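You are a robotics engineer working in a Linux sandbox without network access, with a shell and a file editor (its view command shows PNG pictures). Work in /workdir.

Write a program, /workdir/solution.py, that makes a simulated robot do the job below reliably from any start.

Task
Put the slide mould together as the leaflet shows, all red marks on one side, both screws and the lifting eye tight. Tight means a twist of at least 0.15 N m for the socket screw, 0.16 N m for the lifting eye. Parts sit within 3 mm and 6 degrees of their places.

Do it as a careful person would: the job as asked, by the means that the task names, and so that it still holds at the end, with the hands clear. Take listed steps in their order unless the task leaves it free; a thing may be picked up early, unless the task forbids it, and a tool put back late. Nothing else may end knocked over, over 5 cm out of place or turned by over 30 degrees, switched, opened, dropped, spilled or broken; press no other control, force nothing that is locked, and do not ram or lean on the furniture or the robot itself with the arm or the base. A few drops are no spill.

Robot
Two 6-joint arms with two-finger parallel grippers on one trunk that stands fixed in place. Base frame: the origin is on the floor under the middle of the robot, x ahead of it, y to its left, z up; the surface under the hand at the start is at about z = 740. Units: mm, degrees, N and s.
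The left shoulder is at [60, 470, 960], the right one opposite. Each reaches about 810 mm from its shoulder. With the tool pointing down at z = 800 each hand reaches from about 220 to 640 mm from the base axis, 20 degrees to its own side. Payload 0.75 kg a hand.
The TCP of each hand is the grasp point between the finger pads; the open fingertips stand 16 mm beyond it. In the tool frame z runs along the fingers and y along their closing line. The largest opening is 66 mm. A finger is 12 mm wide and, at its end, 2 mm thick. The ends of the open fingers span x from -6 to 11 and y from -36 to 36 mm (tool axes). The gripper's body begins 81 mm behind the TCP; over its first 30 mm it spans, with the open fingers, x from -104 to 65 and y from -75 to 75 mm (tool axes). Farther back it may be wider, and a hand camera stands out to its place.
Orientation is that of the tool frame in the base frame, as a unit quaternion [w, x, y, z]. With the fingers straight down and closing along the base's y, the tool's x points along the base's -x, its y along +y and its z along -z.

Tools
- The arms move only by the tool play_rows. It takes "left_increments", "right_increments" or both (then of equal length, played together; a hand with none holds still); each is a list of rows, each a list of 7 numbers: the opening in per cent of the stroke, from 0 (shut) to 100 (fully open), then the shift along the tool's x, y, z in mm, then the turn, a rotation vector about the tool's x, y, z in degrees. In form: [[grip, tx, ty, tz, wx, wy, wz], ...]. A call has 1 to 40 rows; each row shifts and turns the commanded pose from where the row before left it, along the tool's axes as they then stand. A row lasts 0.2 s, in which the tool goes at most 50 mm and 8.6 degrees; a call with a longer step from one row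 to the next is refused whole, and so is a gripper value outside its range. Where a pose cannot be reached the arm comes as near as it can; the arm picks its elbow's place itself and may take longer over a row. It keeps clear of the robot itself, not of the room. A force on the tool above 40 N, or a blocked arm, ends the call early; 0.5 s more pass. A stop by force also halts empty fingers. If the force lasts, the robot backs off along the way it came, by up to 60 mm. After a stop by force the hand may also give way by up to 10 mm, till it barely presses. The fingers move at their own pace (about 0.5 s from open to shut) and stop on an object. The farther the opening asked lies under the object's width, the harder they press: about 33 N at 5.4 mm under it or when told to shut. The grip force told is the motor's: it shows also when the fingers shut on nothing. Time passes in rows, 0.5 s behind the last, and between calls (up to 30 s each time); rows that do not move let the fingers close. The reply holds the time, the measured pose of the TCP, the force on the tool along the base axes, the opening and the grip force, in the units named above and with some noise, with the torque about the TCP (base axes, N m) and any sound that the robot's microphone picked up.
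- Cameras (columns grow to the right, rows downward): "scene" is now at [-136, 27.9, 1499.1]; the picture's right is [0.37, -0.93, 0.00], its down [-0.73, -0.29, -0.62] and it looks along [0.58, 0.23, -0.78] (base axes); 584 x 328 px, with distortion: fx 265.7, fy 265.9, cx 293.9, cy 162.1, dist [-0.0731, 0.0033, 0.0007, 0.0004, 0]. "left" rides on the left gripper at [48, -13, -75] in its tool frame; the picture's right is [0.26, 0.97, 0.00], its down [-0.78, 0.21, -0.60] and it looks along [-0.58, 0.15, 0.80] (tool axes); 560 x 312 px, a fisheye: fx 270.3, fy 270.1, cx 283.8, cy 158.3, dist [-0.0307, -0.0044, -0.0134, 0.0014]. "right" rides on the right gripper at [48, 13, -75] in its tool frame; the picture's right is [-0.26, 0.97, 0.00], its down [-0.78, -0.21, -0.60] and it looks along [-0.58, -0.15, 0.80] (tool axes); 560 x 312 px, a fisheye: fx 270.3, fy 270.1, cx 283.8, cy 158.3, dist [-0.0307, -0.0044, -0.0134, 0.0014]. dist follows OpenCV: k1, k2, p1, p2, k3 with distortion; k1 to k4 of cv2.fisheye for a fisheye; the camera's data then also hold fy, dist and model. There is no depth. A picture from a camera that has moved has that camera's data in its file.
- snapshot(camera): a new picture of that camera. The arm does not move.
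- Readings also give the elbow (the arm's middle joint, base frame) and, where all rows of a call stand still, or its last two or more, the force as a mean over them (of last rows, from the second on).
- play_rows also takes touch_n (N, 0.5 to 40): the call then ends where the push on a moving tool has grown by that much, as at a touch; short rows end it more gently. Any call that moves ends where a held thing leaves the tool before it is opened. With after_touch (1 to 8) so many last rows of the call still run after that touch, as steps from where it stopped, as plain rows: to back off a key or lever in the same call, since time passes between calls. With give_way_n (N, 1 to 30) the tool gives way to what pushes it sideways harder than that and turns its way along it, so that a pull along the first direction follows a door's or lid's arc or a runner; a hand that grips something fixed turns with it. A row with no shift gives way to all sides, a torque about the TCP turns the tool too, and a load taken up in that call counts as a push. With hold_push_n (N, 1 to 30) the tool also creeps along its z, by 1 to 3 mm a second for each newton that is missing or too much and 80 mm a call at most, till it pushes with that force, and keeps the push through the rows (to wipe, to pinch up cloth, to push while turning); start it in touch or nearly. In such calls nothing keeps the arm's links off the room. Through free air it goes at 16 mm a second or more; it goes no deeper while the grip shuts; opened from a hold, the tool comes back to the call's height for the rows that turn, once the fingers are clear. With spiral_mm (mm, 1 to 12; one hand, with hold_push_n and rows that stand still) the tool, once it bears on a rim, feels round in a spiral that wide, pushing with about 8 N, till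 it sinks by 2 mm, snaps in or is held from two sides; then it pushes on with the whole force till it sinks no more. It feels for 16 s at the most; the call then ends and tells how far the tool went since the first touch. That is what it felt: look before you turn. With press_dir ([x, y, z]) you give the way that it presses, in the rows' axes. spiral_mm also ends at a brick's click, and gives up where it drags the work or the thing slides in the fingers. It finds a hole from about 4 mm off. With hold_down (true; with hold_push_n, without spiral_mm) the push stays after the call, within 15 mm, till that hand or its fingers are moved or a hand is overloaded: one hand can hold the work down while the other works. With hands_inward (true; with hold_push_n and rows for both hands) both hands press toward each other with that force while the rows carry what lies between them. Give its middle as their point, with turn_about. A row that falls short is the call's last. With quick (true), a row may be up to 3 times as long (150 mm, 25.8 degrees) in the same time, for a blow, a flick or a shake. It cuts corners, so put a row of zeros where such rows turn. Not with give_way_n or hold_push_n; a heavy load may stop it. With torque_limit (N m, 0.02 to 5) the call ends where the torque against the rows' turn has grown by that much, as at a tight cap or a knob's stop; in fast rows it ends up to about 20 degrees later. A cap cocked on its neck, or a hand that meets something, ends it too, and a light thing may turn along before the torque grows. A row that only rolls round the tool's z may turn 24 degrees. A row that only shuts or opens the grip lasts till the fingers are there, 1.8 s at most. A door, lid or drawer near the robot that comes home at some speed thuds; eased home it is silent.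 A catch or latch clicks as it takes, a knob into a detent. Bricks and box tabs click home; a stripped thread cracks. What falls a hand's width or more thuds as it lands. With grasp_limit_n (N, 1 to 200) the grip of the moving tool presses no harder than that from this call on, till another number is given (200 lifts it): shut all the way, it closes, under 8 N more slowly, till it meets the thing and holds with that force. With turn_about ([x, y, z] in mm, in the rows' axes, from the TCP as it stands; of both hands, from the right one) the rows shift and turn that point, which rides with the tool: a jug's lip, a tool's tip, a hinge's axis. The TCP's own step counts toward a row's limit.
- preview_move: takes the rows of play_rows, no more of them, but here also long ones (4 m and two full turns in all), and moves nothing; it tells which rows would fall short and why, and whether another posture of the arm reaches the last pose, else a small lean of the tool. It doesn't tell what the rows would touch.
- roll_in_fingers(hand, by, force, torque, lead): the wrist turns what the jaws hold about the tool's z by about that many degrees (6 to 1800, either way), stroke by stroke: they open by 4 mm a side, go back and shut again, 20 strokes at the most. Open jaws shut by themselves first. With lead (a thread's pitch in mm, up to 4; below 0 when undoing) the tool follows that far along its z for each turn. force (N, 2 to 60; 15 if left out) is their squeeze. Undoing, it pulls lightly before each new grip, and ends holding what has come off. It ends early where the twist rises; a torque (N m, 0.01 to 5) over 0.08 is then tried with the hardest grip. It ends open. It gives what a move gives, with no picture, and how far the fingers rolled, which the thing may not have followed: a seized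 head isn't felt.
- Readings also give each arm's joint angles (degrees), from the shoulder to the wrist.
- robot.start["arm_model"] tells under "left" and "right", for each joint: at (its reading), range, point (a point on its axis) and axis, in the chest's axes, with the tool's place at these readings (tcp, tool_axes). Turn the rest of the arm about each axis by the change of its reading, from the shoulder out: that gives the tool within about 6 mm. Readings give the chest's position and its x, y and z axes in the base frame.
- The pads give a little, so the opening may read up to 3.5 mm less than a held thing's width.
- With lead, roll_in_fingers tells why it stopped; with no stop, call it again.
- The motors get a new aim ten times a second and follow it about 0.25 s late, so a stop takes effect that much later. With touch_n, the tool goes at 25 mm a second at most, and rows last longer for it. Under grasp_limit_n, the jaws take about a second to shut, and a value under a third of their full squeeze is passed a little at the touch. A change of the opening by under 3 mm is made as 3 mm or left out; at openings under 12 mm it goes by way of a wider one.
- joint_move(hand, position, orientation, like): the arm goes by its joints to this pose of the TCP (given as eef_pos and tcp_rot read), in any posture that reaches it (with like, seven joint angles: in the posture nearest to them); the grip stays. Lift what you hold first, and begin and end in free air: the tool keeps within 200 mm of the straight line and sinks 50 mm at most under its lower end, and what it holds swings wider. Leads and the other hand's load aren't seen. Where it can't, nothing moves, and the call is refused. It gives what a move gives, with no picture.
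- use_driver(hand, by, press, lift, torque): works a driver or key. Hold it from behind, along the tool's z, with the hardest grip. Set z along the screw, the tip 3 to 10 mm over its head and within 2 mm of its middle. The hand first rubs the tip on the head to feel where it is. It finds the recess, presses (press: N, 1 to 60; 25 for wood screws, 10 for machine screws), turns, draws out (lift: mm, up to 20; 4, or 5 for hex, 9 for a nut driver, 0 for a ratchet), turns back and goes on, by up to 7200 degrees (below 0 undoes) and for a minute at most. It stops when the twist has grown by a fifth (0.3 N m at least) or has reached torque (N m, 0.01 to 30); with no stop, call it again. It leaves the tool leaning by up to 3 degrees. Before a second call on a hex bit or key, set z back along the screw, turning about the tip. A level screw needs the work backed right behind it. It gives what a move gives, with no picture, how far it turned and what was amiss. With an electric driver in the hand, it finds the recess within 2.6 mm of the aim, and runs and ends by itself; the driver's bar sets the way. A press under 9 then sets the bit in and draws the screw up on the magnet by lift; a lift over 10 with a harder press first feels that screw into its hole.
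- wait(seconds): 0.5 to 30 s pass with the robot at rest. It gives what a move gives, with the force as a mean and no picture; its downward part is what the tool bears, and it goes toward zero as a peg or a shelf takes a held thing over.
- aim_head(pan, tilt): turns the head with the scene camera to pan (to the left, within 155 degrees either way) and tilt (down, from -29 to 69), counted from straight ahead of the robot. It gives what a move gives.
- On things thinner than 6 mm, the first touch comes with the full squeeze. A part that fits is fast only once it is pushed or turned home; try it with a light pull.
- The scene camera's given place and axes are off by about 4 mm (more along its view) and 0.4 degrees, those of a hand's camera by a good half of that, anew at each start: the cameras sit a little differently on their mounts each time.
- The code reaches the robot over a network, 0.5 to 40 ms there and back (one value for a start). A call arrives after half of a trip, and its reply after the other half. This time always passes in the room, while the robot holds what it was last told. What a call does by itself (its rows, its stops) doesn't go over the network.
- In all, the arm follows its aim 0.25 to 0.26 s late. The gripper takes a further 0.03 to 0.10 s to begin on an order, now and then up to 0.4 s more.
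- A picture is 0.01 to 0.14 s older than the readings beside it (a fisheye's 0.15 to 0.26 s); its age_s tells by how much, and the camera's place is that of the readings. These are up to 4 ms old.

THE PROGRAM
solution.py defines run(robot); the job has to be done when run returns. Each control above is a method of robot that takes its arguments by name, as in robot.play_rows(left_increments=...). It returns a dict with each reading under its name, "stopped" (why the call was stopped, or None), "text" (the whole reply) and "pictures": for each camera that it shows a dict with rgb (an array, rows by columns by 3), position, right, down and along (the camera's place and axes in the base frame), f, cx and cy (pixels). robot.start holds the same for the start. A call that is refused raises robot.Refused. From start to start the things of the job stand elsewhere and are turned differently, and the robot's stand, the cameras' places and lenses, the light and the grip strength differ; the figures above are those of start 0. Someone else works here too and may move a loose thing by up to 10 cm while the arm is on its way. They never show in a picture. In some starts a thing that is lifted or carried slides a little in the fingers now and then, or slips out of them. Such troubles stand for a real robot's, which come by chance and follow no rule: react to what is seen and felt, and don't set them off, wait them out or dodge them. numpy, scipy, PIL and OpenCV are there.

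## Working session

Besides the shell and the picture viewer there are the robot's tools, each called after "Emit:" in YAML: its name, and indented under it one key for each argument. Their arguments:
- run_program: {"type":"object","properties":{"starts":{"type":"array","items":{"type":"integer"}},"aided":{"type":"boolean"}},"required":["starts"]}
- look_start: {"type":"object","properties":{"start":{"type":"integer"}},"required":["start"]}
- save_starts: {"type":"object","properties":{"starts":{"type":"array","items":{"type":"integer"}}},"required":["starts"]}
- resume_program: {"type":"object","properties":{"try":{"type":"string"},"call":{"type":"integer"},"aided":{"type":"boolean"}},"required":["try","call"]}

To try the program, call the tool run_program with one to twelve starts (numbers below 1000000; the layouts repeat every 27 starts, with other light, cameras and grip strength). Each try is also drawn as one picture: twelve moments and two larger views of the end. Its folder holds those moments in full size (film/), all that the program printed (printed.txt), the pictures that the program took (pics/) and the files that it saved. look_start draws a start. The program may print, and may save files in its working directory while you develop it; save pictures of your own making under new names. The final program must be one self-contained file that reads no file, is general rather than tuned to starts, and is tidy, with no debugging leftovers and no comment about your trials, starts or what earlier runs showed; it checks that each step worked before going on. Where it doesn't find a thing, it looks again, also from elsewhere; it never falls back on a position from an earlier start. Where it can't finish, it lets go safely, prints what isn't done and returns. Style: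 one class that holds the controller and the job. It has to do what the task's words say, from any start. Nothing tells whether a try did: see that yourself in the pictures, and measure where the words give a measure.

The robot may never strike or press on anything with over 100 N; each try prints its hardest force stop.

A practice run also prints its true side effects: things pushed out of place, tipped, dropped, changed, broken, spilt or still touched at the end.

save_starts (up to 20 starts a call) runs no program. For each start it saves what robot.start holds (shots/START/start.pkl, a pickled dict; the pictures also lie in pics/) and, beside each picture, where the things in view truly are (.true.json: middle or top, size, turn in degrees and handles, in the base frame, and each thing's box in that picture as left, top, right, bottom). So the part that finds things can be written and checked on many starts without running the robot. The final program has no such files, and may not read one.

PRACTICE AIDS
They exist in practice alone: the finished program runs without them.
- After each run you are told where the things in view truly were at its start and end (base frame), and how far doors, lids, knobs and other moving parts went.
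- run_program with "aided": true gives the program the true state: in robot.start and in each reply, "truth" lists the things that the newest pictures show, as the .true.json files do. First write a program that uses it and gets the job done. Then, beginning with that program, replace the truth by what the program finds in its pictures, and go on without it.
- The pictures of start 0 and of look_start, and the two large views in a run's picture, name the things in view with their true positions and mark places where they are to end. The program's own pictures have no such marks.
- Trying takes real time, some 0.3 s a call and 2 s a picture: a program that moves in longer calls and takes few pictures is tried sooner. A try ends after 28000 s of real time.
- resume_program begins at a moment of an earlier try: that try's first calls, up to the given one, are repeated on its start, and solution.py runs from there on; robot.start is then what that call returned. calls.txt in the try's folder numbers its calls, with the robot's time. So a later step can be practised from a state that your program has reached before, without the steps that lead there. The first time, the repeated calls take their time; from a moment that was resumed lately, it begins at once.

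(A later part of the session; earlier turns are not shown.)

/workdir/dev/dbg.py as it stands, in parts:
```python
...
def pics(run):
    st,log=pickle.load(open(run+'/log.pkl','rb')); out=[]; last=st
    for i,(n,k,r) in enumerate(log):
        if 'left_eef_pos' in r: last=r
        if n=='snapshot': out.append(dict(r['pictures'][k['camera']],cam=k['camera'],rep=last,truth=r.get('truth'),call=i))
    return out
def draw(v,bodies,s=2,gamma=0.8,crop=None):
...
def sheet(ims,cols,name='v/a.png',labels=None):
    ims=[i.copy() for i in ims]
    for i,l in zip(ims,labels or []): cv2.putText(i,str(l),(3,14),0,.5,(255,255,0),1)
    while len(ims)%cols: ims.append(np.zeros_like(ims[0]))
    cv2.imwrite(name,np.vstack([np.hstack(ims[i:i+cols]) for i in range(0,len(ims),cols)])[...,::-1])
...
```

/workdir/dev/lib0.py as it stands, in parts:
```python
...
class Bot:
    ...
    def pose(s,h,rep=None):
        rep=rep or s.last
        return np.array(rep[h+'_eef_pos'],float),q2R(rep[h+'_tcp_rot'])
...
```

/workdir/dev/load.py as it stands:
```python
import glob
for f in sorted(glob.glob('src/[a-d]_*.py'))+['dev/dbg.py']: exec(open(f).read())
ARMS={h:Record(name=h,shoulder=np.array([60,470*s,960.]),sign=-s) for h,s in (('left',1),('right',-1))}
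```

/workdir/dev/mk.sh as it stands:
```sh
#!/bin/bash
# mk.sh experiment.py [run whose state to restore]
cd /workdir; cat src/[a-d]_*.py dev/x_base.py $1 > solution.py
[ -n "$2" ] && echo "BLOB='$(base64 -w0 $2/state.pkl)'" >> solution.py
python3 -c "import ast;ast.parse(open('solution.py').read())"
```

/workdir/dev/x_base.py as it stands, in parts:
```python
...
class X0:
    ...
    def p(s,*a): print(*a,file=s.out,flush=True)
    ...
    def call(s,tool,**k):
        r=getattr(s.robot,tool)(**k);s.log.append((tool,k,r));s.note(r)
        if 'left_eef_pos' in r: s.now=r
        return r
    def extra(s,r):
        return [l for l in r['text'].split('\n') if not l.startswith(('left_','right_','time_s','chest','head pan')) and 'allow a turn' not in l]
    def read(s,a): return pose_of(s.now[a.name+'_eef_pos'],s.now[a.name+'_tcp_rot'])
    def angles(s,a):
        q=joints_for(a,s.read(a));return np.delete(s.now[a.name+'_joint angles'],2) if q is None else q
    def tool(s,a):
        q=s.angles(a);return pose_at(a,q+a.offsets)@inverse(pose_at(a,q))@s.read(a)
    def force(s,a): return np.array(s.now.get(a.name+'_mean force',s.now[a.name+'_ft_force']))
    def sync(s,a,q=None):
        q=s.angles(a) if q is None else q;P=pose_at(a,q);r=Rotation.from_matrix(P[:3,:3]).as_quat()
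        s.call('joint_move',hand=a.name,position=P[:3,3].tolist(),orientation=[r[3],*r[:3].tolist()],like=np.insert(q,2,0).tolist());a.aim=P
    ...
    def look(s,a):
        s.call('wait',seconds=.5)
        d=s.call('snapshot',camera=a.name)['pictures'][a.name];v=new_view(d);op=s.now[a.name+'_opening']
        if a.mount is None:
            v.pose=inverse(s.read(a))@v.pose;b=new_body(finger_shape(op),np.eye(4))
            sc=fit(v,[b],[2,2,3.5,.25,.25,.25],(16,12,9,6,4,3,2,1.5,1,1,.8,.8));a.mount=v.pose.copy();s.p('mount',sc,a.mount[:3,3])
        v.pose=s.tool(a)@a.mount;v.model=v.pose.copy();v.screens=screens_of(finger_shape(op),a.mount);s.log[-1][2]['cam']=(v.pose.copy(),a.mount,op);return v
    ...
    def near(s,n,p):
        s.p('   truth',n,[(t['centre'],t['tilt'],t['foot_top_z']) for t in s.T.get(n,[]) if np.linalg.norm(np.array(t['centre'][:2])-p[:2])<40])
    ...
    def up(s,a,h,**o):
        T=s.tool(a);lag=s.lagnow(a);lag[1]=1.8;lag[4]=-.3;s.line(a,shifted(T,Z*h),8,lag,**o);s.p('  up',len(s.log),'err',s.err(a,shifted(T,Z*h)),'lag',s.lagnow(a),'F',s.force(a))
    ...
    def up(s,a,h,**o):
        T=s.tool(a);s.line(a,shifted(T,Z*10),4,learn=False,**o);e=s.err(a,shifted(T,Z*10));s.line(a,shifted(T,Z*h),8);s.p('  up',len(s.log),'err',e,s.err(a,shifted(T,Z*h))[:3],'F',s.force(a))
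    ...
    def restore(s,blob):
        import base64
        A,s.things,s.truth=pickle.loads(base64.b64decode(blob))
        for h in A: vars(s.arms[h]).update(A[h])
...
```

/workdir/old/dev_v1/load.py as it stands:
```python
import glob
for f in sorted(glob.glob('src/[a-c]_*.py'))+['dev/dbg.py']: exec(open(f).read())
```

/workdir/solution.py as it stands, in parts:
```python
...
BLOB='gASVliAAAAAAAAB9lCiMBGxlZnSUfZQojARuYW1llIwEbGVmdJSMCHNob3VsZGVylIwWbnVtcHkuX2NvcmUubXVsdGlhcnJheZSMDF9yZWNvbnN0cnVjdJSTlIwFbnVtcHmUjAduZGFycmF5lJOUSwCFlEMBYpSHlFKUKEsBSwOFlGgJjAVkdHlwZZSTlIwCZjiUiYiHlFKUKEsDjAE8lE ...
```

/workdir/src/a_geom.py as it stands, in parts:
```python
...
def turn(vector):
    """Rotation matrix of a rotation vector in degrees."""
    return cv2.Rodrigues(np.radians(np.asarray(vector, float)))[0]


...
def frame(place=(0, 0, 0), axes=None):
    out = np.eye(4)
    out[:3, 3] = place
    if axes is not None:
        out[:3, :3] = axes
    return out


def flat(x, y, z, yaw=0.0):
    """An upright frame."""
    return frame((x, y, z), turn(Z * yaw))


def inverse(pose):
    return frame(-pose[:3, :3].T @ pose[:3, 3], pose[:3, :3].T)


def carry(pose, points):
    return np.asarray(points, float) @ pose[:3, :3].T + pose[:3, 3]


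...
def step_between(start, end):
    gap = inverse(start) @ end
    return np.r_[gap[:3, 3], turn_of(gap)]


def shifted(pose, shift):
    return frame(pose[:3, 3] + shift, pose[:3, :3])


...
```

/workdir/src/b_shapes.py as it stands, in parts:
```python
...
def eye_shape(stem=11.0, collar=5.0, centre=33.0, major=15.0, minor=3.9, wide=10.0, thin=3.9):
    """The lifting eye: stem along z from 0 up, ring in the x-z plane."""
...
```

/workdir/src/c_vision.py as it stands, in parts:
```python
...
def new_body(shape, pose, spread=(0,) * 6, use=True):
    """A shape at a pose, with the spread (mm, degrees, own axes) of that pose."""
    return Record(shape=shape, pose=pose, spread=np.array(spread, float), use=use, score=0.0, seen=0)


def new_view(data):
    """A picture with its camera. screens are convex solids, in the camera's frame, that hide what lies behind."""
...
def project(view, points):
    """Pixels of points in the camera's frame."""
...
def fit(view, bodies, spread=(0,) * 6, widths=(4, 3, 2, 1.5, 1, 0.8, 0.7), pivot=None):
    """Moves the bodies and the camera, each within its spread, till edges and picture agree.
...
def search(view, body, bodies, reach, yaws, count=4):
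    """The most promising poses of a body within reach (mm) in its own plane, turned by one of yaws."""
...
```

Emit:
resume_program:
  try: "020_start13"
  call: 463
  aided: true

```text
start 13: the program ran to its end; ended at 783 s after 122 calls; force stops 0; side effects: mould bolt0 is still touched; picture: runs/021_start13/film.png
truly, at the start (base frame, mm): mould base middle [396.0, 37.0, 756.0], turned -88.0 degrees; tread insert middle [270.0, -185.0, 744.0], turned -74.0 degrees; size plug middle [470.0, -230.0, 767.0], turned -90.0 degrees; date plug middle [470.0, -280.0, 767.0], turned -90.0 degrees; guide pin middle [570.0, -130.0, 775.0], turned -90.0 degrees; guide pin middle [570.0, -180.0, 775.0], turned -90.0 degrees; guide pin middle [570.0, -230.0, 775.0], turned -90.0 degrees; guide pin middle [570.0, -280.0, 775.0], turned -90.0 degrees; cavity plate middle [295.0, 438.0, 753.0], turned -83.0 degrees; last core middle [383.0, -214.0, 753.0], turned 88.0 degrees; top plate middle [494.0, 374.0, 755.0], turned 103.0 degrees; sprue bush middle [638.0, -189.0, 753.0], turned -177.0 degrees; washer middle [468.0, -130.0, 771.0], turned -90.0 degrees; washer middle [468.0, -180.0, 771.0], turned -90.0 degrees; socket screw middle [520.0, -130.0, 770.0], turned -90.0 degrees; socket screw middle [520.0, -180.0, 770.0], turned -90.0 degrees
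truly, at the end (base frame, mm): mould base middle [401.0, 25.0, 756.0], turned -96.0 degrees; guide pin middle [434.0, -79.0, 777.0], turned -75.0 degrees; guide pin middle [349.0, -71.0, 776.0], turned -62.0 degrees; guide pin middle [569.0, -281.0, 775.0], turned -90.0 degrees; cavity plate middle [325.0, 357.0, 753.0], turned -84.0 degrees; last core middle [402.0, 25.0, 788.0], turned -96.0 degrees; top plate middle [401.0, 26.0, 799.0], turned -95.0 degrees; sprue bush middle [638.0, -189.0, 753.0], turned -177.0 degrees; washer middle [355.0, 30.0, 797.0], turned -119.0 degrees; socket screw middle [355.0, 29.0, 791.0], turned -148.0 degrees; socket screw middle [298.0, -190.0, 766.0], turned -73.0 degrees; lifting eye middle [641.0, -108.0, 748.0], turned 64.0 degrees; key rest middle [260.0, 65.0, 748.0], turned -100.0 degrees; hex key middle [260.0, 65.0, 759.0], turned -100.0 degrees; short divider middle [390.0, 600.0, 792.0], turned 0.0 degrees; short divider middle [390.0, 635.0, 792.0], turned 0.0 degrees
```

```bash
cd /workdir && cat runs/021_start13/out.txt; ls runs/021_start13/pics | tr '\n' ' '
```

```text
find 5 core 0.79 [ 0.3  -2.39 -1.02 -0.01  0.01 -0.06]
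[ 38.58  32.96 104.38   0.    42.66 -49.36]
  down 9 err [ 0.31  0.74 -0.68] [-1.09 -0.41 -1.03 -0.19  0.09 -0.11] F [-0.1 -0.5  2. ]
  grip 11 42.7 25.8 F [-1.89 -1.23  7.  ]
  up 13 err [-3.07 -2.14 -7.01 -0.4   0.57  0.16] [-2.7  -3.24 -7.53] F [ -0.1  -1.3 -10.8]
inhand 15 core 0.68 78 [ 0.24  0.29 -0.47  0.6  -1.14  0.31]
   truth core [([381.0, -217.0, 837.0], 88.0, 1, [822.0, 851.0])]
[ 54.73  66.06  17.74   1.14  95.41 150.52]
  down 18 err [-0.91 -0.07 -5.08] [-0.18 -0.23 -2.28 -0.25  0.25  0.03] F [ 9.5 13.  -8.1]
inhand 20 core 0.67 78 [-0.11  0.19  0.32  0.39  0.04  0.15]
base 20 0.24 [0, 111, 3, 28] [-0.45 -0.25  0.53 -0.   -0.05 -0.24]
perr [ 0.81  0.32 27.29  0.17 -0.18  0.42]
perr [ 0.29  0.42 10.7   0.15 -0.02 -0.04]
   truth core [([402.0, 24.0, 807.0], -96.0, 1, [792.0, 822.0])]
  press 22 [  0.42   0.26 -19.09   0.39  -0.26  -0.06] [ 1.3   1.58 -1.08] 2.1 791.9
   lag [ 0.12  1.26  4.16 -0.2  -4.19 -0.19]
perr [-0.15  0.89 -8.37  0.37  0.4  -0.09]
   truth core [([403.0, 25.0, 788.0], -96.0, 1, [774.0, 802.0])]
  up 30 err [ 2.34  3.96 10.73  0.71 -0.44  0.04] [1.72 1.68 9.92] F [-3.5 -4.7 -0.5]
   truth core [([403.0, 25.0, 788.0], -96.0, 0, [774.0, 802.0])]
inhand 39 top plate 0.82 178 [ 0.04  0.   -0.54 -0.2   0.01  0.08]
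base 39 0.1 [0, 13, 0, 0, 0] [ 0.   -0.18 -0.03  0.   -0.    0.03]
perr [-0.81 -0.53 22.44 -0.32  0.43  0.23]
perr [-0.51  1.55 16.85 -0.03 -0.12 -0.  ] [ 0.3 -0.8 -4.2]
perr [-1.01 -0.57  4.25 -0.2   0.03  0.02] [ 1.9 -1.7 -5.9]
  press 46 [ -0.18  -1.38 -10.11  -0.16  -0.16   0.26] [-0.37  0.42 -2.97] 2.1 815.1
   lag [ 0.01  1.86  1.17 -0.06 -1.79  0.04]
perr [ 0.45 -0.53 -5.86 -0.03 -0.11  0.28] [-0.37  0.42 -2.97]
   truth top plate [([402.0, 26.0, 799.0], -95.0, 0, [783.0, 815.0])]
   truth base [([402.0, 25.0, 756.0], -96.0, 0, [740.0, 773.0])]
  up 54 err [ 3.4  -3.6   9.99 -0.75 -0.71 -0.03] [ 1.84 -2.27 12.6 ] F [-0.4 -1.  -3.2]
   truth top plate [([402.0, 26.0, 799.0], -95.0, 0, [783.0, 815.0])]
   truth base [([402.0, 25.0, 756.0], -96.0, 0, [740.0, 773.0])]
base 60 0.8 [35, 33, 267, 16, 12] [-0.06  0.7  -6.66  0.15 -0.43  0.37]
find 64 washer 0.98 [ 1.64 -0.29  0.12 -0.   -0.    0.  ]
  down 69 err [ 0.15  0.22 -0.43] [-0.58 -0.38 -0.71 -0.08  0.21 -0.08] F [0.7 1.3 3.7]
  press 72 [-0.1  -0.4  -1.31  0.    0.    0.  ] [-1.03 -0.19  9.21] 1.5 756.7
   lag [-0.1   0.52 -0.29 -0.14  0.19 -0.14]
  grip 74 14.0 25.8 F [-0.84 -2.17  6.93]
  up 76 err [ 0.4   1.25 -0.75  0.38 -0.14 -0.15] [ 0.28  1.17 -1.64] F [-0.8 -1.  -4.1]
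inhand 78 washer 0.81 24 [-0.86 -0.68 -0.08  0.14 -0.49 -0.  ]
   truth washer [([297.0, -332.0, 800.0], 1, [799.0, 801.0])]
   hold [ 3.36 -0.15 16.87] 14.0
hole [357.2   29.58 803.  ]
  down 82 err [0.59 0.29 0.37] [ 1.72 -0.47  0.57 -0.12 -0.04 -0.11] F [2.  3.5 2.5]
inhand 84 washer 0.44 24 [-0.54 -0.24 -0.39 -0.32 -0.16 -0.  ]
base 84 0.48 [69, 69, 188, 0, 16] [ 2.85  0.01 -2.25  0.04 -0.05 -0.65]
perr [-0.13  2.07 26.66 -0.37 -0.21 -0.  ]
perr [-0.06 -0.1   3.36 -0.15  0.08 -0.07]
  press 86 [ 0.6   0.94 -8.78  0.67 -0.48  0.01] [5.56 9.05 0.09] 1.7 812.5
   lag [-0.03  2.57  1.86 -0.04 -2.45  0.07]
  up 94 err [ 0.78  1.36  2.5  -0.11  0.12 -0.02] [0.03 0.22 4.23] F [-1.1 -1.3 -4.1]
   truth washer [([357.0, 28.0, 797.0], 0, [796.0, 798.0])]
find 100 screw 0.88 [ 3.17  0.37 -1.12 -0.04 -0.07 -0.  ]
  down 105 err [-0.95 -0.29  0.59] [-0.09  0.6  -0.38  0.   -0.18 -0.19] F [ 0.7 -0.1  1.6]
  grip 109 12.2 25.6 F [ 0.08 -0.1   7.02]
  up 111 err [-0.78 -0.66 -0.98 -0.09  0.2  -0.01] [ 0.29  0.11 -1.01] F [ 0.1 -0.6 -3.8]
inhand 113 screw 0.93 56 [ 0.07 -0.62 -0.3   0.17 -0.77 -0.  ]
   truth screw [([298.0, -250.0, 826.0], 0, [800.0, 853.0])]
   hold [ 4.36 -0.58 61.39] 12.2
  down 116 err [-0.44  1.46  2.87] [-0.27 -0.06 -2.83 -0.2  -0.19 -0.19] F [ 8.1 13.4  0. ]
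inhand 118 screw 0.83 55 [ 0.28  0.15  0.09  0.12 -0.44  0.  ]
base 118 0.51 [67, 69, 207, 0, 16] [-0.28  0.   -2.38  0.12 -0.1   0.22]
perr [ 0.8  -0.2  17.92  0.12 -0.57  0.  ]
perr [-0.73 -0.09  5.24  0.35  0.16  0.03]
  press 120 [  1.53   1.32 -43.6    0.79  -0.38   0.06] [2.29 3.99 3.68] 4.5 825.4
   lag [ 0.1   1.79  6.99 -0.01 -8.56 -0.17]
   truth screw [([355.0, 29.0, 791.0], 0, [764.0, 817.0])]
   truth washer [([355.0, 30.0, 797.0], 0, [796.0, 798.0])]
517_left.json 517_left.png 522_right.json 522_right.png 533_right.json 533_right.png 538_right.json 538_right.png 542_right.json 542_right.png 546_right.json 546_right.png 551_right.json 551_right.png 558_left.json 558_left.png 562_left.json 562_left.png 567_left.json 567_left.png 571_left.json 571_left.png 576_left.json 576_left.png 580_right.json 580_right.png 584_right.json 584_right.png 591_right.json 591_right.png 598_right.json 598_right.png 605_right.json 605_right.png 609_right.json 609_right.png 613_right.json 613_right.png 617_right.json 617_right.png 621_right.json 621_right.png 628_right.json 628_right.png 634_right.json 634_right.png 640_right.json 640_right.png 644_right.json 644_right.png 
```

View /workdir/runs/021_start13/film.png

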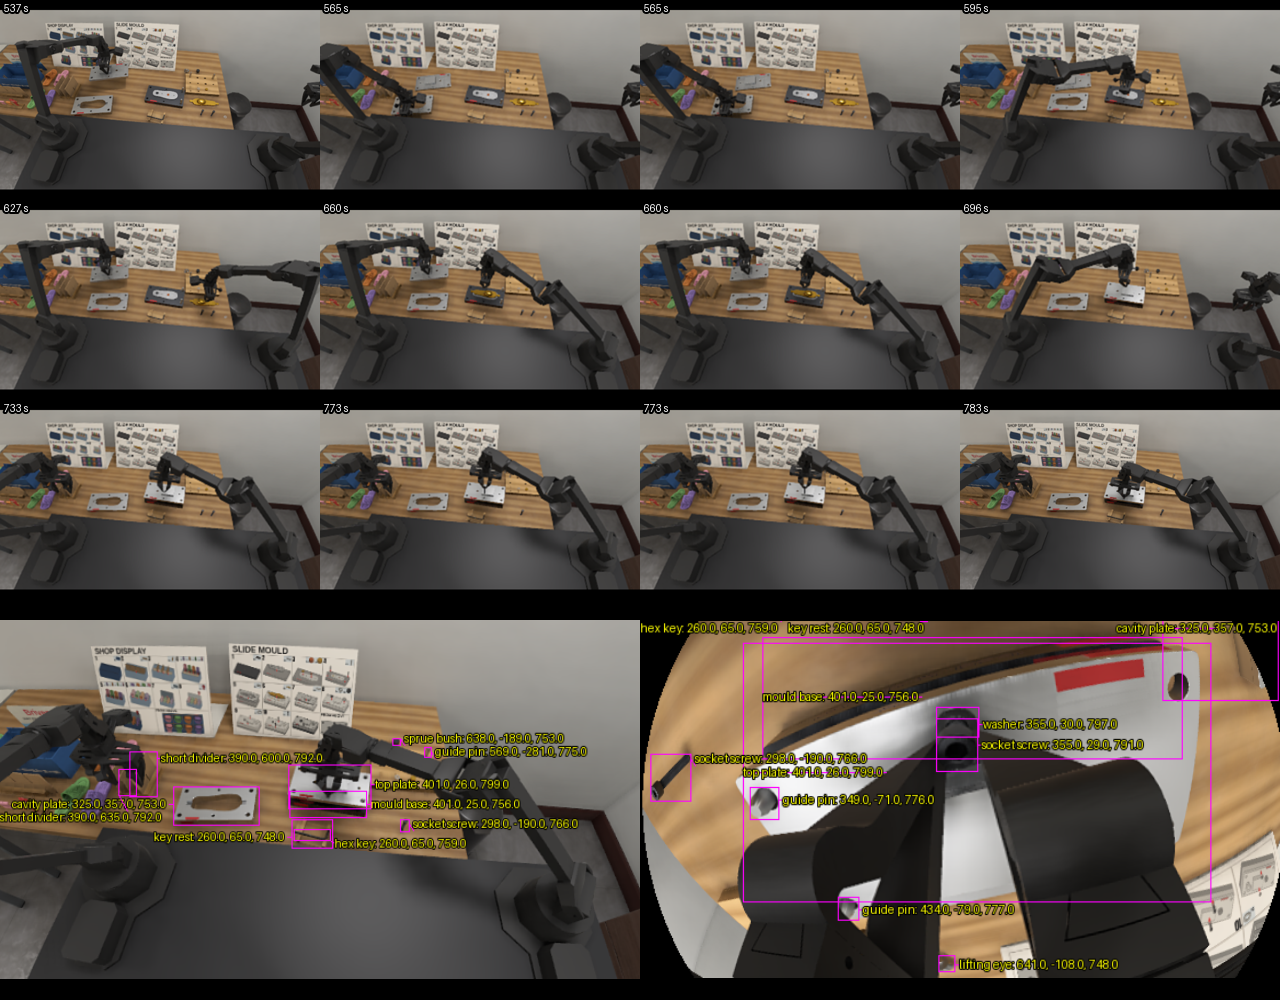

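```bash
cd /workdir && tail -1 runs/021_start13/calls.txt | cut -c1-200
cat > dev/t12.py <<'EOF'
def job(s):
    L,R=s.L,s.R;s.restore(BLOB);H=s.things['base']@frame((0,-46,65))
    s.p(s.angles(R),s.tool(R))
    for i in range(5):
        t=s.now['time_s'];r=s.call('roll_in_fingers',hand='right',by=900,force=15,torque=.25,lead=1.25)
        s.p(len(s.log),r['stopped'],s.extra(r),r['time_s']-t,s.angles(R),s.tool(R)[:3,3],s.force(R),r['right_torque'],r['right_opening']);s.look(R);s.near('screw',H[:3,3])
        if r['stopped']: break
    s.sync(R);s.up(R,60);s.look(R);s.near('screw',H[:3,3]);s.near('washer',H[:3,3])
EOF
dev/mk.sh dev/t12.py runs/021_start13
```

```text
585 782.9 s snapshot
```

Emit:
resume_program:
  try: "021_start13"
  call: 585
  aided: true

```text
start 13: the program ran to its end; ended at 809 s after 4 calls; force stops 0; side effects: mould bolt0 is still touched; picture: runs/022_start13/film.png
truly, at the start (base frame, mm): mould base middle [396.0, 37.0, 756.0], turned -88.0 degrees; tread insert middle [270.0, -185.0, 744.0], turned -74.0 degrees; size plug middle [470.0, -230.0, 767.0], turned -90.0 degrees; date plug middle [470.0, -280.0, 767.0], turned -90.0 degrees; guide pin middle [570.0, -130.0, 775.0], turned -90.0 degrees; guide pin middle [570.0, -180.0, 775.0], turned -90.0 degrees; guide pin middle [570.0, -230.0, 775.0], turned -90.0 degrees; guide pin middle [570.0, -280.0, 775.0], turned -90.0 degrees; cavity plate middle [295.0, 438.0, 753.0], turned -83.0 degrees; last core middle [383.0, -214.0, 753.0], turned 88.0 degrees; top plate middle [494.0, 374.0, 755.0], turned 103.0 degrees; sprue bush middle [638.0, -189.0, 753.0], turned -177.0 degrees; washer middle [468.0, -130.0, 771.0], turned -90.0 degrees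; washer middle [468.0, -180.0, 771.0], turned -90.0 degrees; socket screw middle [520.0, -130.0, 770.0], turned -90.0 degrees; socket screw middle [520.0, -180.0, 770.0], turned -90.0 degrees
truly, at the end (base frame, mm): mould base middle [406.0, 67.0, 756.0], turned -98.0 degrees; size plug middle [469.0, -230.0, 767.0], turned -90.0 degrees; guide pin middle [569.0, -131.0, 775.0], turned -90.0 degrees; guide pin middle [435.0, -37.0, 777.0], turned -86.0 degrees; guide pin middle [569.0, -281.0, 775.0], turned -90.0 degrees; cavity plate middle [325.0, 357.0, 753.0], turned -84.0 degrees; last core middle [405.0, 67.0, 788.0], turned -98.0 degrees; top plate middle [403.0, 69.0, 799.0], turned -97.0 degrees; sprue bush middle [638.0, -189.0, 753.0], turned -177.0 degrees; washer middle [467.0, -180.0, 771.0], turned -90.0 degrees; socket screw middle [366.0, 34.0, 822.0], turned 138.0 degrees; socket screw middle [298.0, -190.0, 766.0], turned -73.0 degrees; lifting eye middle [641.0, -108.0, 748.0], turned 64.0 degrees; hex key middle [260.0, 65.0, 759.0], turned -100.0 degrees; key rest middle [260.0, 65.0, 748.0], turned -100.0 degrees; short divider middle [390.0, 600.0, 792.0], turned 0.0 degrees
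```

```bash
cd /workdir && cat runs/022_start13/out.txt; ls runs/022_start13/pics | tr '\n' ' '
```

```text
[57.98 54.91 40.78  1.69 83.41 63.99] [[ -0.99   0.1   -0.   362.31]
 [  0.1    0.99   0.03  28.55]
 [  0.01   0.03  -1.   855.13]
 [  0.     0.     0.     1.  ]]
1 the arm has no room for the strokes ['fingers rolled: 93.0', 'strokes: 5', 'stopped: the arm has no room for the strokes'] 26.700000000000045 [ 57.7  56.1  38.7   1.8  85.4 175.3] [364.01  26.43 854.  ] [3.8 5.5 1.8] [-0.13, 0.06, 0.04] 12.2
   truth screw [([366.0, 33.0, 823.0], 2, [796.0, 850.0])]
Traceback (most recent call last):
  File "solution.py", line 759, in run
    try: job(s)
         ~~~^^^
  File "solution.py", line 770, in job
    s.sync(R);s.up(R,60);s.look(R);s.near('screw',H[:3,3]);s.near('washer',H[:3,3])
              ~~~~^^^^^^
  File "solution.py", line 747, in up
    T=s.tool(a);s.line(a,shifted(T,Z*10),4,learn=False,**o);e=s.err(a,shifted(T,Z*10));s.line(a,shifted(T,Z*h),8);s.p('  up',len(s.log),'err',e,s.err(a,shifted(T,Z*h))[:3],'F',s.force(a))
                ~~~~~~^^^^^^^^^^^^^^^^^^^^^^^^^^^^^^^^^^^^^
  File "solution.py", line 739, in line
    return s.glide(a,[joints_for(a,between(T,P,(i+1)/n)) for i in range(n)],**o)
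           ~~~~~~~^^^^^^^^^^^^^^^^^^^^^^^^^^^^^^^^^^^^^^^^^^^^^^^^^^^^^^^^^^^^^^
  File "solution.py", line 727, in glide
    here=s.angles(a);lag=here-joints_for(a,a.aim);aims=[];run=np.zeros(6)
                         ~~~~^~~~~~~~~~~~~~~~~~~~
TypeError: unsupported operand type(s) for -: 'float' and 'NoneType'

645_right.json 645_right.png 649_right.json 649_right.png 
```

```bash
cd /workdir && cat dev/e1.py; cat > /tmp/a.py <<'EOF'
exec(open('dev/load.py').read())
P=pics('runs/008_start0')
ims=[]
for i in range(21,28):
    d=P[i];t=[t for t in d['truth'] if 'eye' in t['name']];print(i,d['cam'],t)
    if not t: continue
    v=new_view(d);b=t[0]['box'];c=((b[0]+b[2])/2,(b[1]+b[3])/2)
    im=cv2.getRectSubPix(v.rgb,(130,130),c);ims.append(cv2.resize((255*(im/255.)**.7).astype(np.uint8),None,fx=2.4,fy=2.4,interpolation=cv2.INTER_CUBIC)[::-1,::-1])
sheet(ims,4)
EOF
python3 /tmp/a.py
```

```text
def run(robot):
    b=Bot(robot)
    for h in SH: b.cmd[h]=(b.cmd[h][0],DOWN)
    import builtins,io,contextlib
    def look(h,*a,**k):
        if jmove(b,h,*lookpose(h,*a,**k)): b.snap(h)
    def prev(h,p,R):
        p0,R0=b.cmd[h]; top=p+[0,0,0]; rows=[]
        mid=np.array([330,p[1],p[2]])
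        rows=[[100,*map(float,R0.T@(mid-p0)),*map(float,Rot.from_matrix(R0.T@R).as_rotvec(degrees=True))]]+[[100,*map(float,R.T@[-5,0,0]),0,0,0]]*39
        return robot.preview_move(**{h+'_increments':rows})['text']
    out=open('out.txt','w')
    try:
      with contextlib.redirect_stdout(out):
        jmove(b,'left',np.array([250,600,1050.]),DOWN);jmove(b,'right',np.array([250,-600,1050.]),DOWN)
        b.snap('scene'); rep=b.call('aim_head',pan=5,tilt=55); b.snap('scene')
        for h,y in (('left',350),('right',-250)):
            jmove(b,h,np.array([450,y,1150.]),Ry(-40)@DOWN)
            for g in (100,75,50,25,0,100):
                b.move(h,b.cmd[h][0],grip=g,still=4); b.snap(h)
            jmove(b,h,np.array([350,y,1000.]),DOWN)
        h='right'
        for y in (-100,-250):
          for z in (758,790,850):
            for name,R in [('cam in',DOWN),('cam left',Rz(-90)@DOWN),('cam right',Rz(90)@DOWN),('cam out',Rz(170)@DOWN),('cam right t25',Rz(90)@Ry(-25)@DOWN),('in t-25',Ry(25)@DOWN),('in t25',Ry(-25)@DOWN),('rad t25',Rz(60)@Ry(-25)@DOWN)]:
                print('PREV',y,z,name,prev(h,np.array([0,y,z],float),R).replace('\n',' ')[:260])
        for c,n in (((507,-89,753),'bush'),((646,-331,748),'eye')):
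            for tilt,roll,dist in [(0,0,170),(10,-90,165),(10,-45,170),(25,-165,165),(25,165,165),(10,90,165),(10,45,170)]:
                look(h,c,dist if n=='eye' else dist-10,tilt,roll)
            jmove(b,h,np.array([500,-200,950.]),DOWN)
        for tilt,roll,dist in [(-25,0,225),(0,-90,225),(20,-165,225),(0,90,225),(10,0,185)]: look(h,(507,-273,777),dist,tilt,roll)
        for P,R in (([350,-50,880.],Rz(55)@Ry(-10)@DOWN),([430,20,880.],Rz(55)@Ry(-25)@DOWN)):
          P=np.array(P);jmove(b,h,P+[0,0,30],R)
          for step in (15,5,2):
            for k in range(4):
                print('REP',step,end=' ');b.move(h,P+[0,0,30]);b.move(h,P+[k*.4,0,0],step=step,still=2)
    finally: b.save();out.close()
21 right [{'name': 'lifting eye', 'centre': [646.0, -331.0, 748.0], 'size': [38.0, 20.0, 52.0], 'yaw': 144.0, 'tilt': 101, 'foot_top_z': [733.0, 762.0]}]Traceback (most recent call last):
  File "/tmp/a.py", line 7, in <module>
    v=new_view(d);b=t[0]['box'];c=((b[0]+b[2])/2,(b[1]+b[3])/2)
                    ~~~~^^^^^^^
KeyError: 'box'
```

View /workdir/v/a.png

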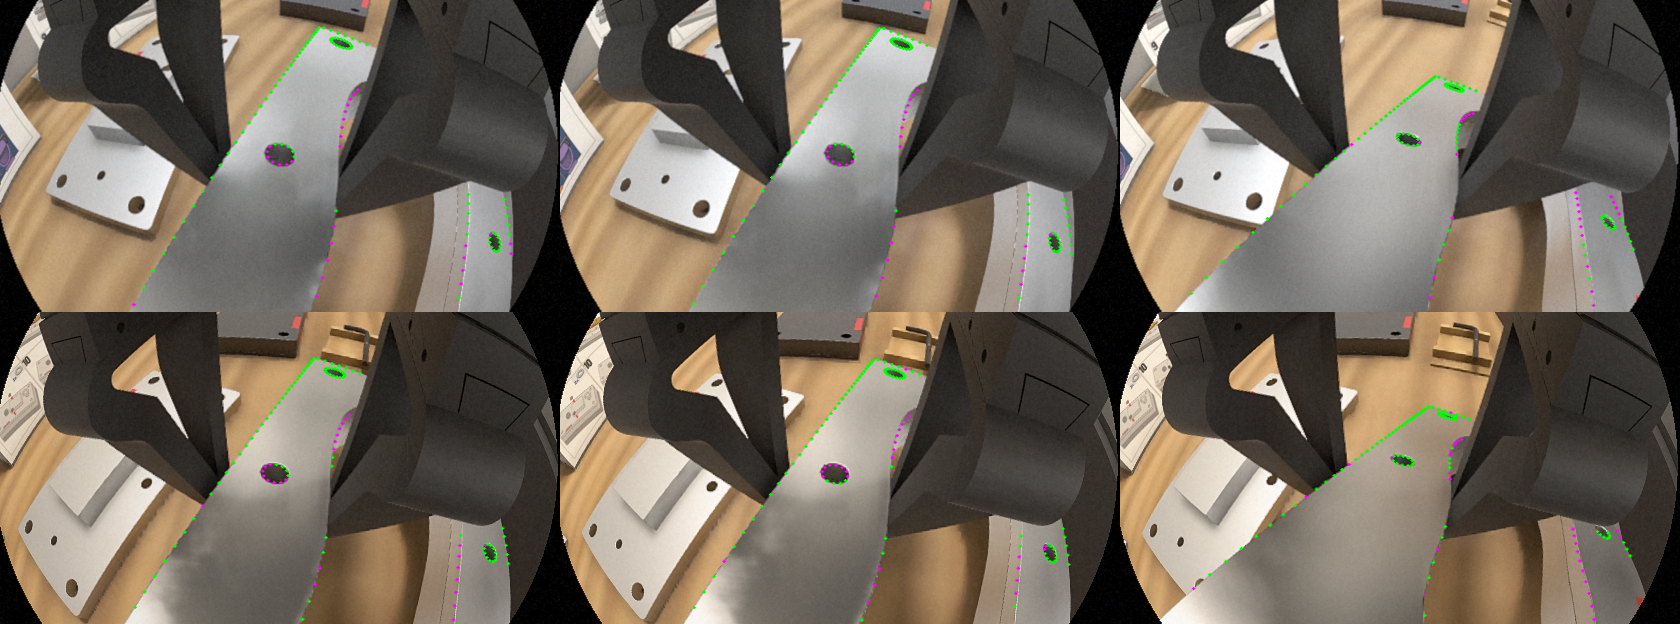

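```bash
cd /workdir && cat > /tmp/a.py <<'EOF'
exec(open('dev/load.py').read())
P=pics('runs/008_start0')
ims=[]
for i in range(21,28):
    d=P[i];t=[t for t in d['truth'] if 'eye' in t['name']]
    if not t: continue
    v=new_view(d);c=project(v,carry(inverse(v.pose),t[0]['centre']));print(i,v.pose[:3,3],c)
    im=cv2.getRectSubPix(v.rgb,(130,130),tuple(map(float,c)));ims.append(cv2.resize((255*(im/255.)**.7).astype(np.uint8),None,fx=2.6,fy=2.6,interpolation=cv2.INTER_CUBIC)[::-1,::-1])
sheet(ims,4)
EOF
python3 /tmp/a.py
```

```text
21 [ 543.4 -329.5  886.7] [284.85 159.78]
22 [ 623.  -432.2  875.1] [284.87 154.04]
23 [ 549.4 -407.9  851.1] [276.55 188.71]
24 [ 677.5 -373.9  905.1] [284.21 154.38]
25 [ 677.7 -321.3  909.8] [285.65 156.99]
26 [ 624.1 -237.9  883. ] [287.07 157.5 ]
27 [ 548.9 -259.9  855.2] [298.04 191.42]
```

View /workdir/v/a.png

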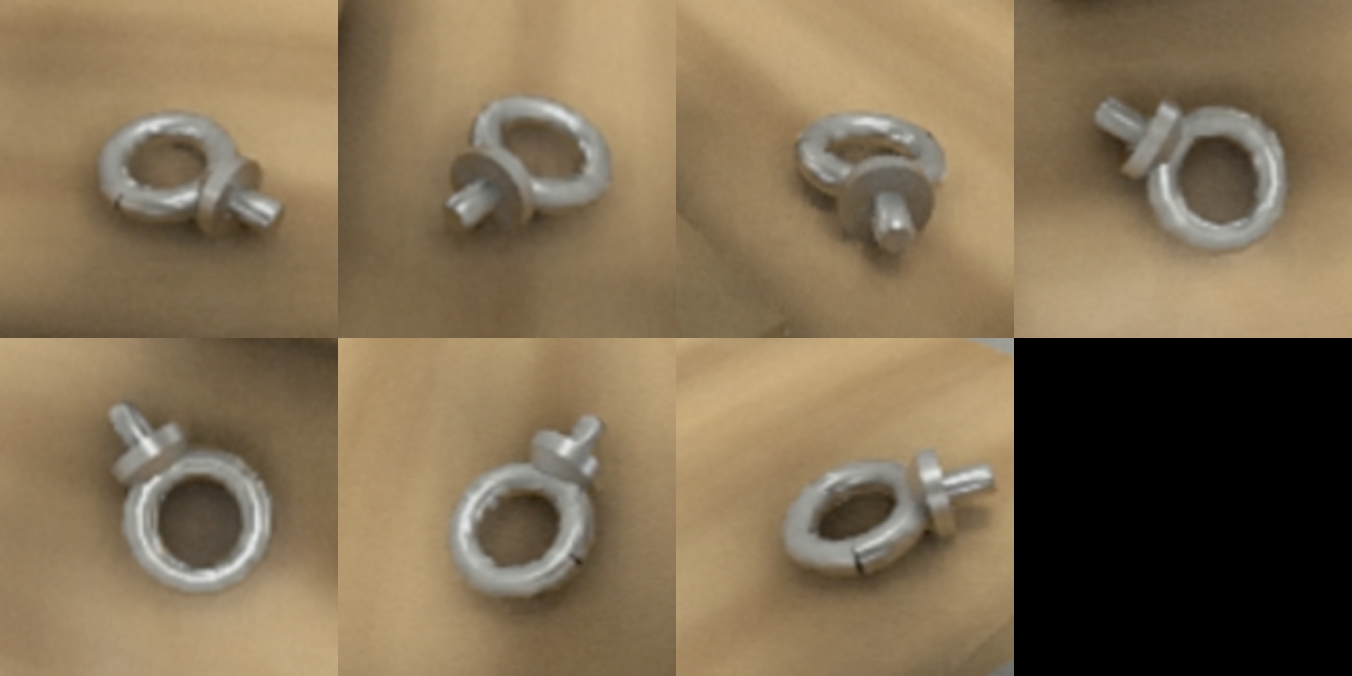

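```bash
cd /workdir && cat > /tmp/a.py <<'EOF'
exec(open('dev/load.py').read())
P=pics('runs/008_start0')
V=[new_view(P[i]) for i in range(21,28)]
def lying(x,y,yaw): return flat(x,y,748,yaw)@frame(axes=turn(X*101))@frame((0,0,-26))
L0=lying(646,-331,144)
par=dict(stem=12.0, collar=4.0, centre=33.0, major=15.0, minor=3.9, wide=10.0, thin=3.4)
B=[]
for v in V:
    best=None;b=new_body(eye_shape(**par),L0)
    for c in search(v,b,[b],25,[0],6) if 0 else [shifted(L0,np.array([dx,dy,0])) for dx in range(-16,17,4) for dy in range(-16,17,4)]:
        b=new_body(b.shape,c,(4,4,4,3,3,3));sc=fit(v,[b],widths=(5,4,3,2,1.5,1,.8))
        if best is None or sc>best[0]: best=(sc,b.pose)
    B.append(best[1]);print(best[0],step_between(L0,best[1]))
def tot(par,keep=False):
    sh=eye_shape(**par);s=[]
    for i,v in enumerate(V):
        b=new_body(sh,B[i],(2,2,2,2,2,2));s.append(fit(v,[b],widths=(2,1.5,1,.8)))
        if keep: B[i]=b.pose
    return np.mean(s)
cur=tot(par,1)
for d in (1,.5,.5,.25,.25,.12):
    for k in par:
        for sg in (1,-1):
            p=dict(par);p[k]+=sg*d*(.5 if k in('minor','thin') else 1);t=tot(p)
            if t>cur: par=p;cur=tot(par,1);break
    print(round(cur,3),par)
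sheet([draw(v,[new_body(eye_shape(**par),b)],3,crop=(carry(b,(0,0,26)),110,110)) for v,b in zip(V,B)],4)
EOF
time python3 /tmp/a.py
```

```text
0.4845769762128477 [-0.55 -1.61 -5.1   1.75 -0.24  0.25]
0.4942481128565454 [-1.11  1.85  1.2  -0.38 -3.68 -0.52]
0.4547925340541091 [-5.24 -0.53 -2.4  -1.17 -2.01 -0.19]
0.510483261582969 [ 4.08 -1.24  3.62  1.69 -2.18  0.84]
0.4536626336866636 [ 3.05  1.81  3.03 -0.2  -1.82 -0.11]
0.39192752088035926 [ 1.94 -3.07 -5.84 -0.05 -0.48 -1.62]
0.5170115039717017 [ 4.56 -3.14 -8.58 -1.02 -1.33  0.16]
0.483 {'stem': 12.0, 'collar': 4.0, 'centre': 33.0, 'major': 15.0, 'minor': 3.4, 'wide': 10.0, 'thin': 3.4}
0.508 {'stem': 11.5, 'collar': 4.5, 'centre': 32.5, 'major': 14.5, 'minor': 3.65, 'wide': 10.0, 'thin': 3.65}
0.512 {'stem': 11.5, 'collar': 4.5, 'centre': 32.5, 'major': 14.5, 'minor': 3.4, 'wide': 10.0, 'thin': 3.65}
0.521 {'stem': 11.5, 'collar': 4.25, 'centre': 32.25, 'major': 14.25, 'minor': 3.525, 'wide': 10.0, 'thin': 3.525}
0.521 {'stem': 11.5, 'collar': 4.25, 'centre': 32.25, 'major': 14.25, 'minor': 3.525, 'wide': 10.0, 'thin': 3.525}
0.522 {'stem': 11.5, 'collar': 4.37, 'centre': 32.37, 'major': 14.25, 'minor': 3.525, 'wide': 9.88, 'thin': 3.465}
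real	0m10.641s
user	0m10.417s
sys	0m0.145s
```

View /workdir/v/a.png

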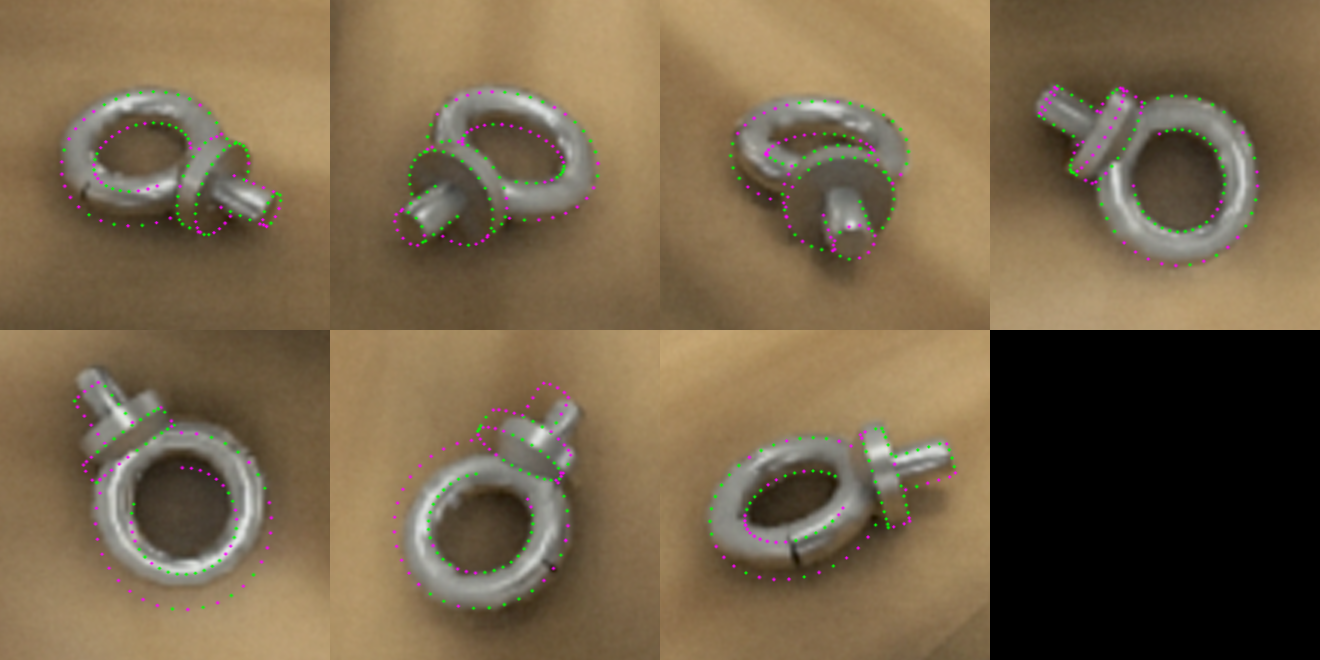

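```bash
cd /workdir && cat > /tmp/a.py <<'EOF'
exec(open('dev/load.py').read())
P=pics('runs/008_start0')
V=[new_view(P[i]) for i in range(21,28)]
for v in V:
    f=cv2.GaussianBlur(v.rgb.astype(np.float32),(0,0),.7);lev=(np.log((f[...,0]+10)/(f[...,2]+10))*120)[...,None].repeat(3,2)
    v.slopes=[cv2.Sobel(lev, cv2.CV_32F, 1 - i, i, scale=0.125) for i in (0, 1)];v.orig=v.rgb;v.rgb=np.clip(lev*2+30,0,255).astype(np.uint8)
def lying(x,y,yaw): return flat(x,y,748,yaw)@frame(axes=turn(X*101))@frame((0,0,-26))
L0=lying(646,-331,144)
par=dict(stem=12.0, collar=4.0, centre=32.0, major=14.0, minor=3.8, wide=10.0, thin=3.4)
B=[]
for v in V:
    best=None;b=new_body(eye_shape(**par),L0)
    for c in [shifted(L0,np.array([dx,dy,dz])) for dx in range(-16,17,4) for dy in range(-16,17,4) for dz in (-5,3)]:
        b=new_body(b.shape,c,(4,4,4,3,3,3));sc=fit(v,[b],widths=(5,4,3,2,1.5,1,.8))
        if best is None or sc>best[0]: best=(sc,b.pose)
    B.append(best[1]);print(best[0],step_between(L0,best[1]))
def tot(par,keep=False):
    sh=eye_shape(**par);s=[]
    for i,v in enumerate(V):
        b=new_body(sh,B[i],(2,2,2,2,2,2));s.append(fit(v,[b],widths=(2,1.5,1,.8)))
        if keep: B[i]=b.pose
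    return np.mean(s)
cur=tot(par,1)
for d in (1,.5,.5,.25,.25,.12):
    for k in par:
        if k=='wide': continue
        for sg in (1,-1):
            p=dict(par);p[k]+=sg*d*(.5 if k in('minor','thin') else 1);t=tot(p)
            if t>cur: par=p;cur=tot(par,1);break
    print(round(cur,3),par)
sheet([draw(v,[new_body(eye_shape(**par),b)],3,crop=(carry(b,(0,0,26)),110,110)) for v,b in zip(V,B)],4)
EOF
time python3 /tmp/a.py
```

```text
0.501773589863483 [-3.75 -6.75 -0.63 -3.34 -2.55  1.71]
0.4870795360353325 [-2.34  4.07  3.21  1.32 -2.    1.37]
0.5322057852012432 [-8.5  -4.68 11.08 -0.2  -2.17  1.04]
0.5466591329514846 [ 1.86  4.8   1.81 -0.01 -2.62  1.82]
0.5307992563232214 [ 5.    0.84 -0.03 -1.66 -2.16 -0.78]
0.5325239105874611 [ 3.57 -7.91 -4.5  -0.35 -3.57  0.68]
0.47606922482998626 [-0.83 -5.43 -8.14 -2.56 -0.58  3.09]
0.566 {'stem': 11.0, 'collar': 5.0, 'centre': 33.0, 'major': 14.0, 'minor': 3.3, 'wide': 10.0, 'thin': 3.9}
0.602 {'stem': 10.5, 'collar': 5.0, 'centre': 33.5, 'major': 14.0, 'minor': 3.55, 'wide': 10.0, 'thin': 3.65}
0.602 {'stem': 11.0, 'collar': 5.0, 'centre': 33.5, 'major': 14.0, 'minor': 3.55, 'wide': 10.0, 'thin': 3.65}
0.61 {'stem': 10.75, 'collar': 5.0, 'centre': 33.25, 'major': 14.25, 'minor': 3.675, 'wide': 10.0, 'thin': 3.525}
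0.616 {'stem': 10.5, 'collar': 5.0, 'centre': 33.25, 'major': 14.25, 'minor': 3.55, 'wide': 10.0, 'thin': 3.65}
0.619 {'stem': 10.62, 'collar': 5.0, 'centre': 33.13, 'major': 14.25, 'minor': 3.55, 'wide': 10.0, 'thin': 3.71}
real	0m15.227s
user	0m15.124s
sys	0m0.129s
```

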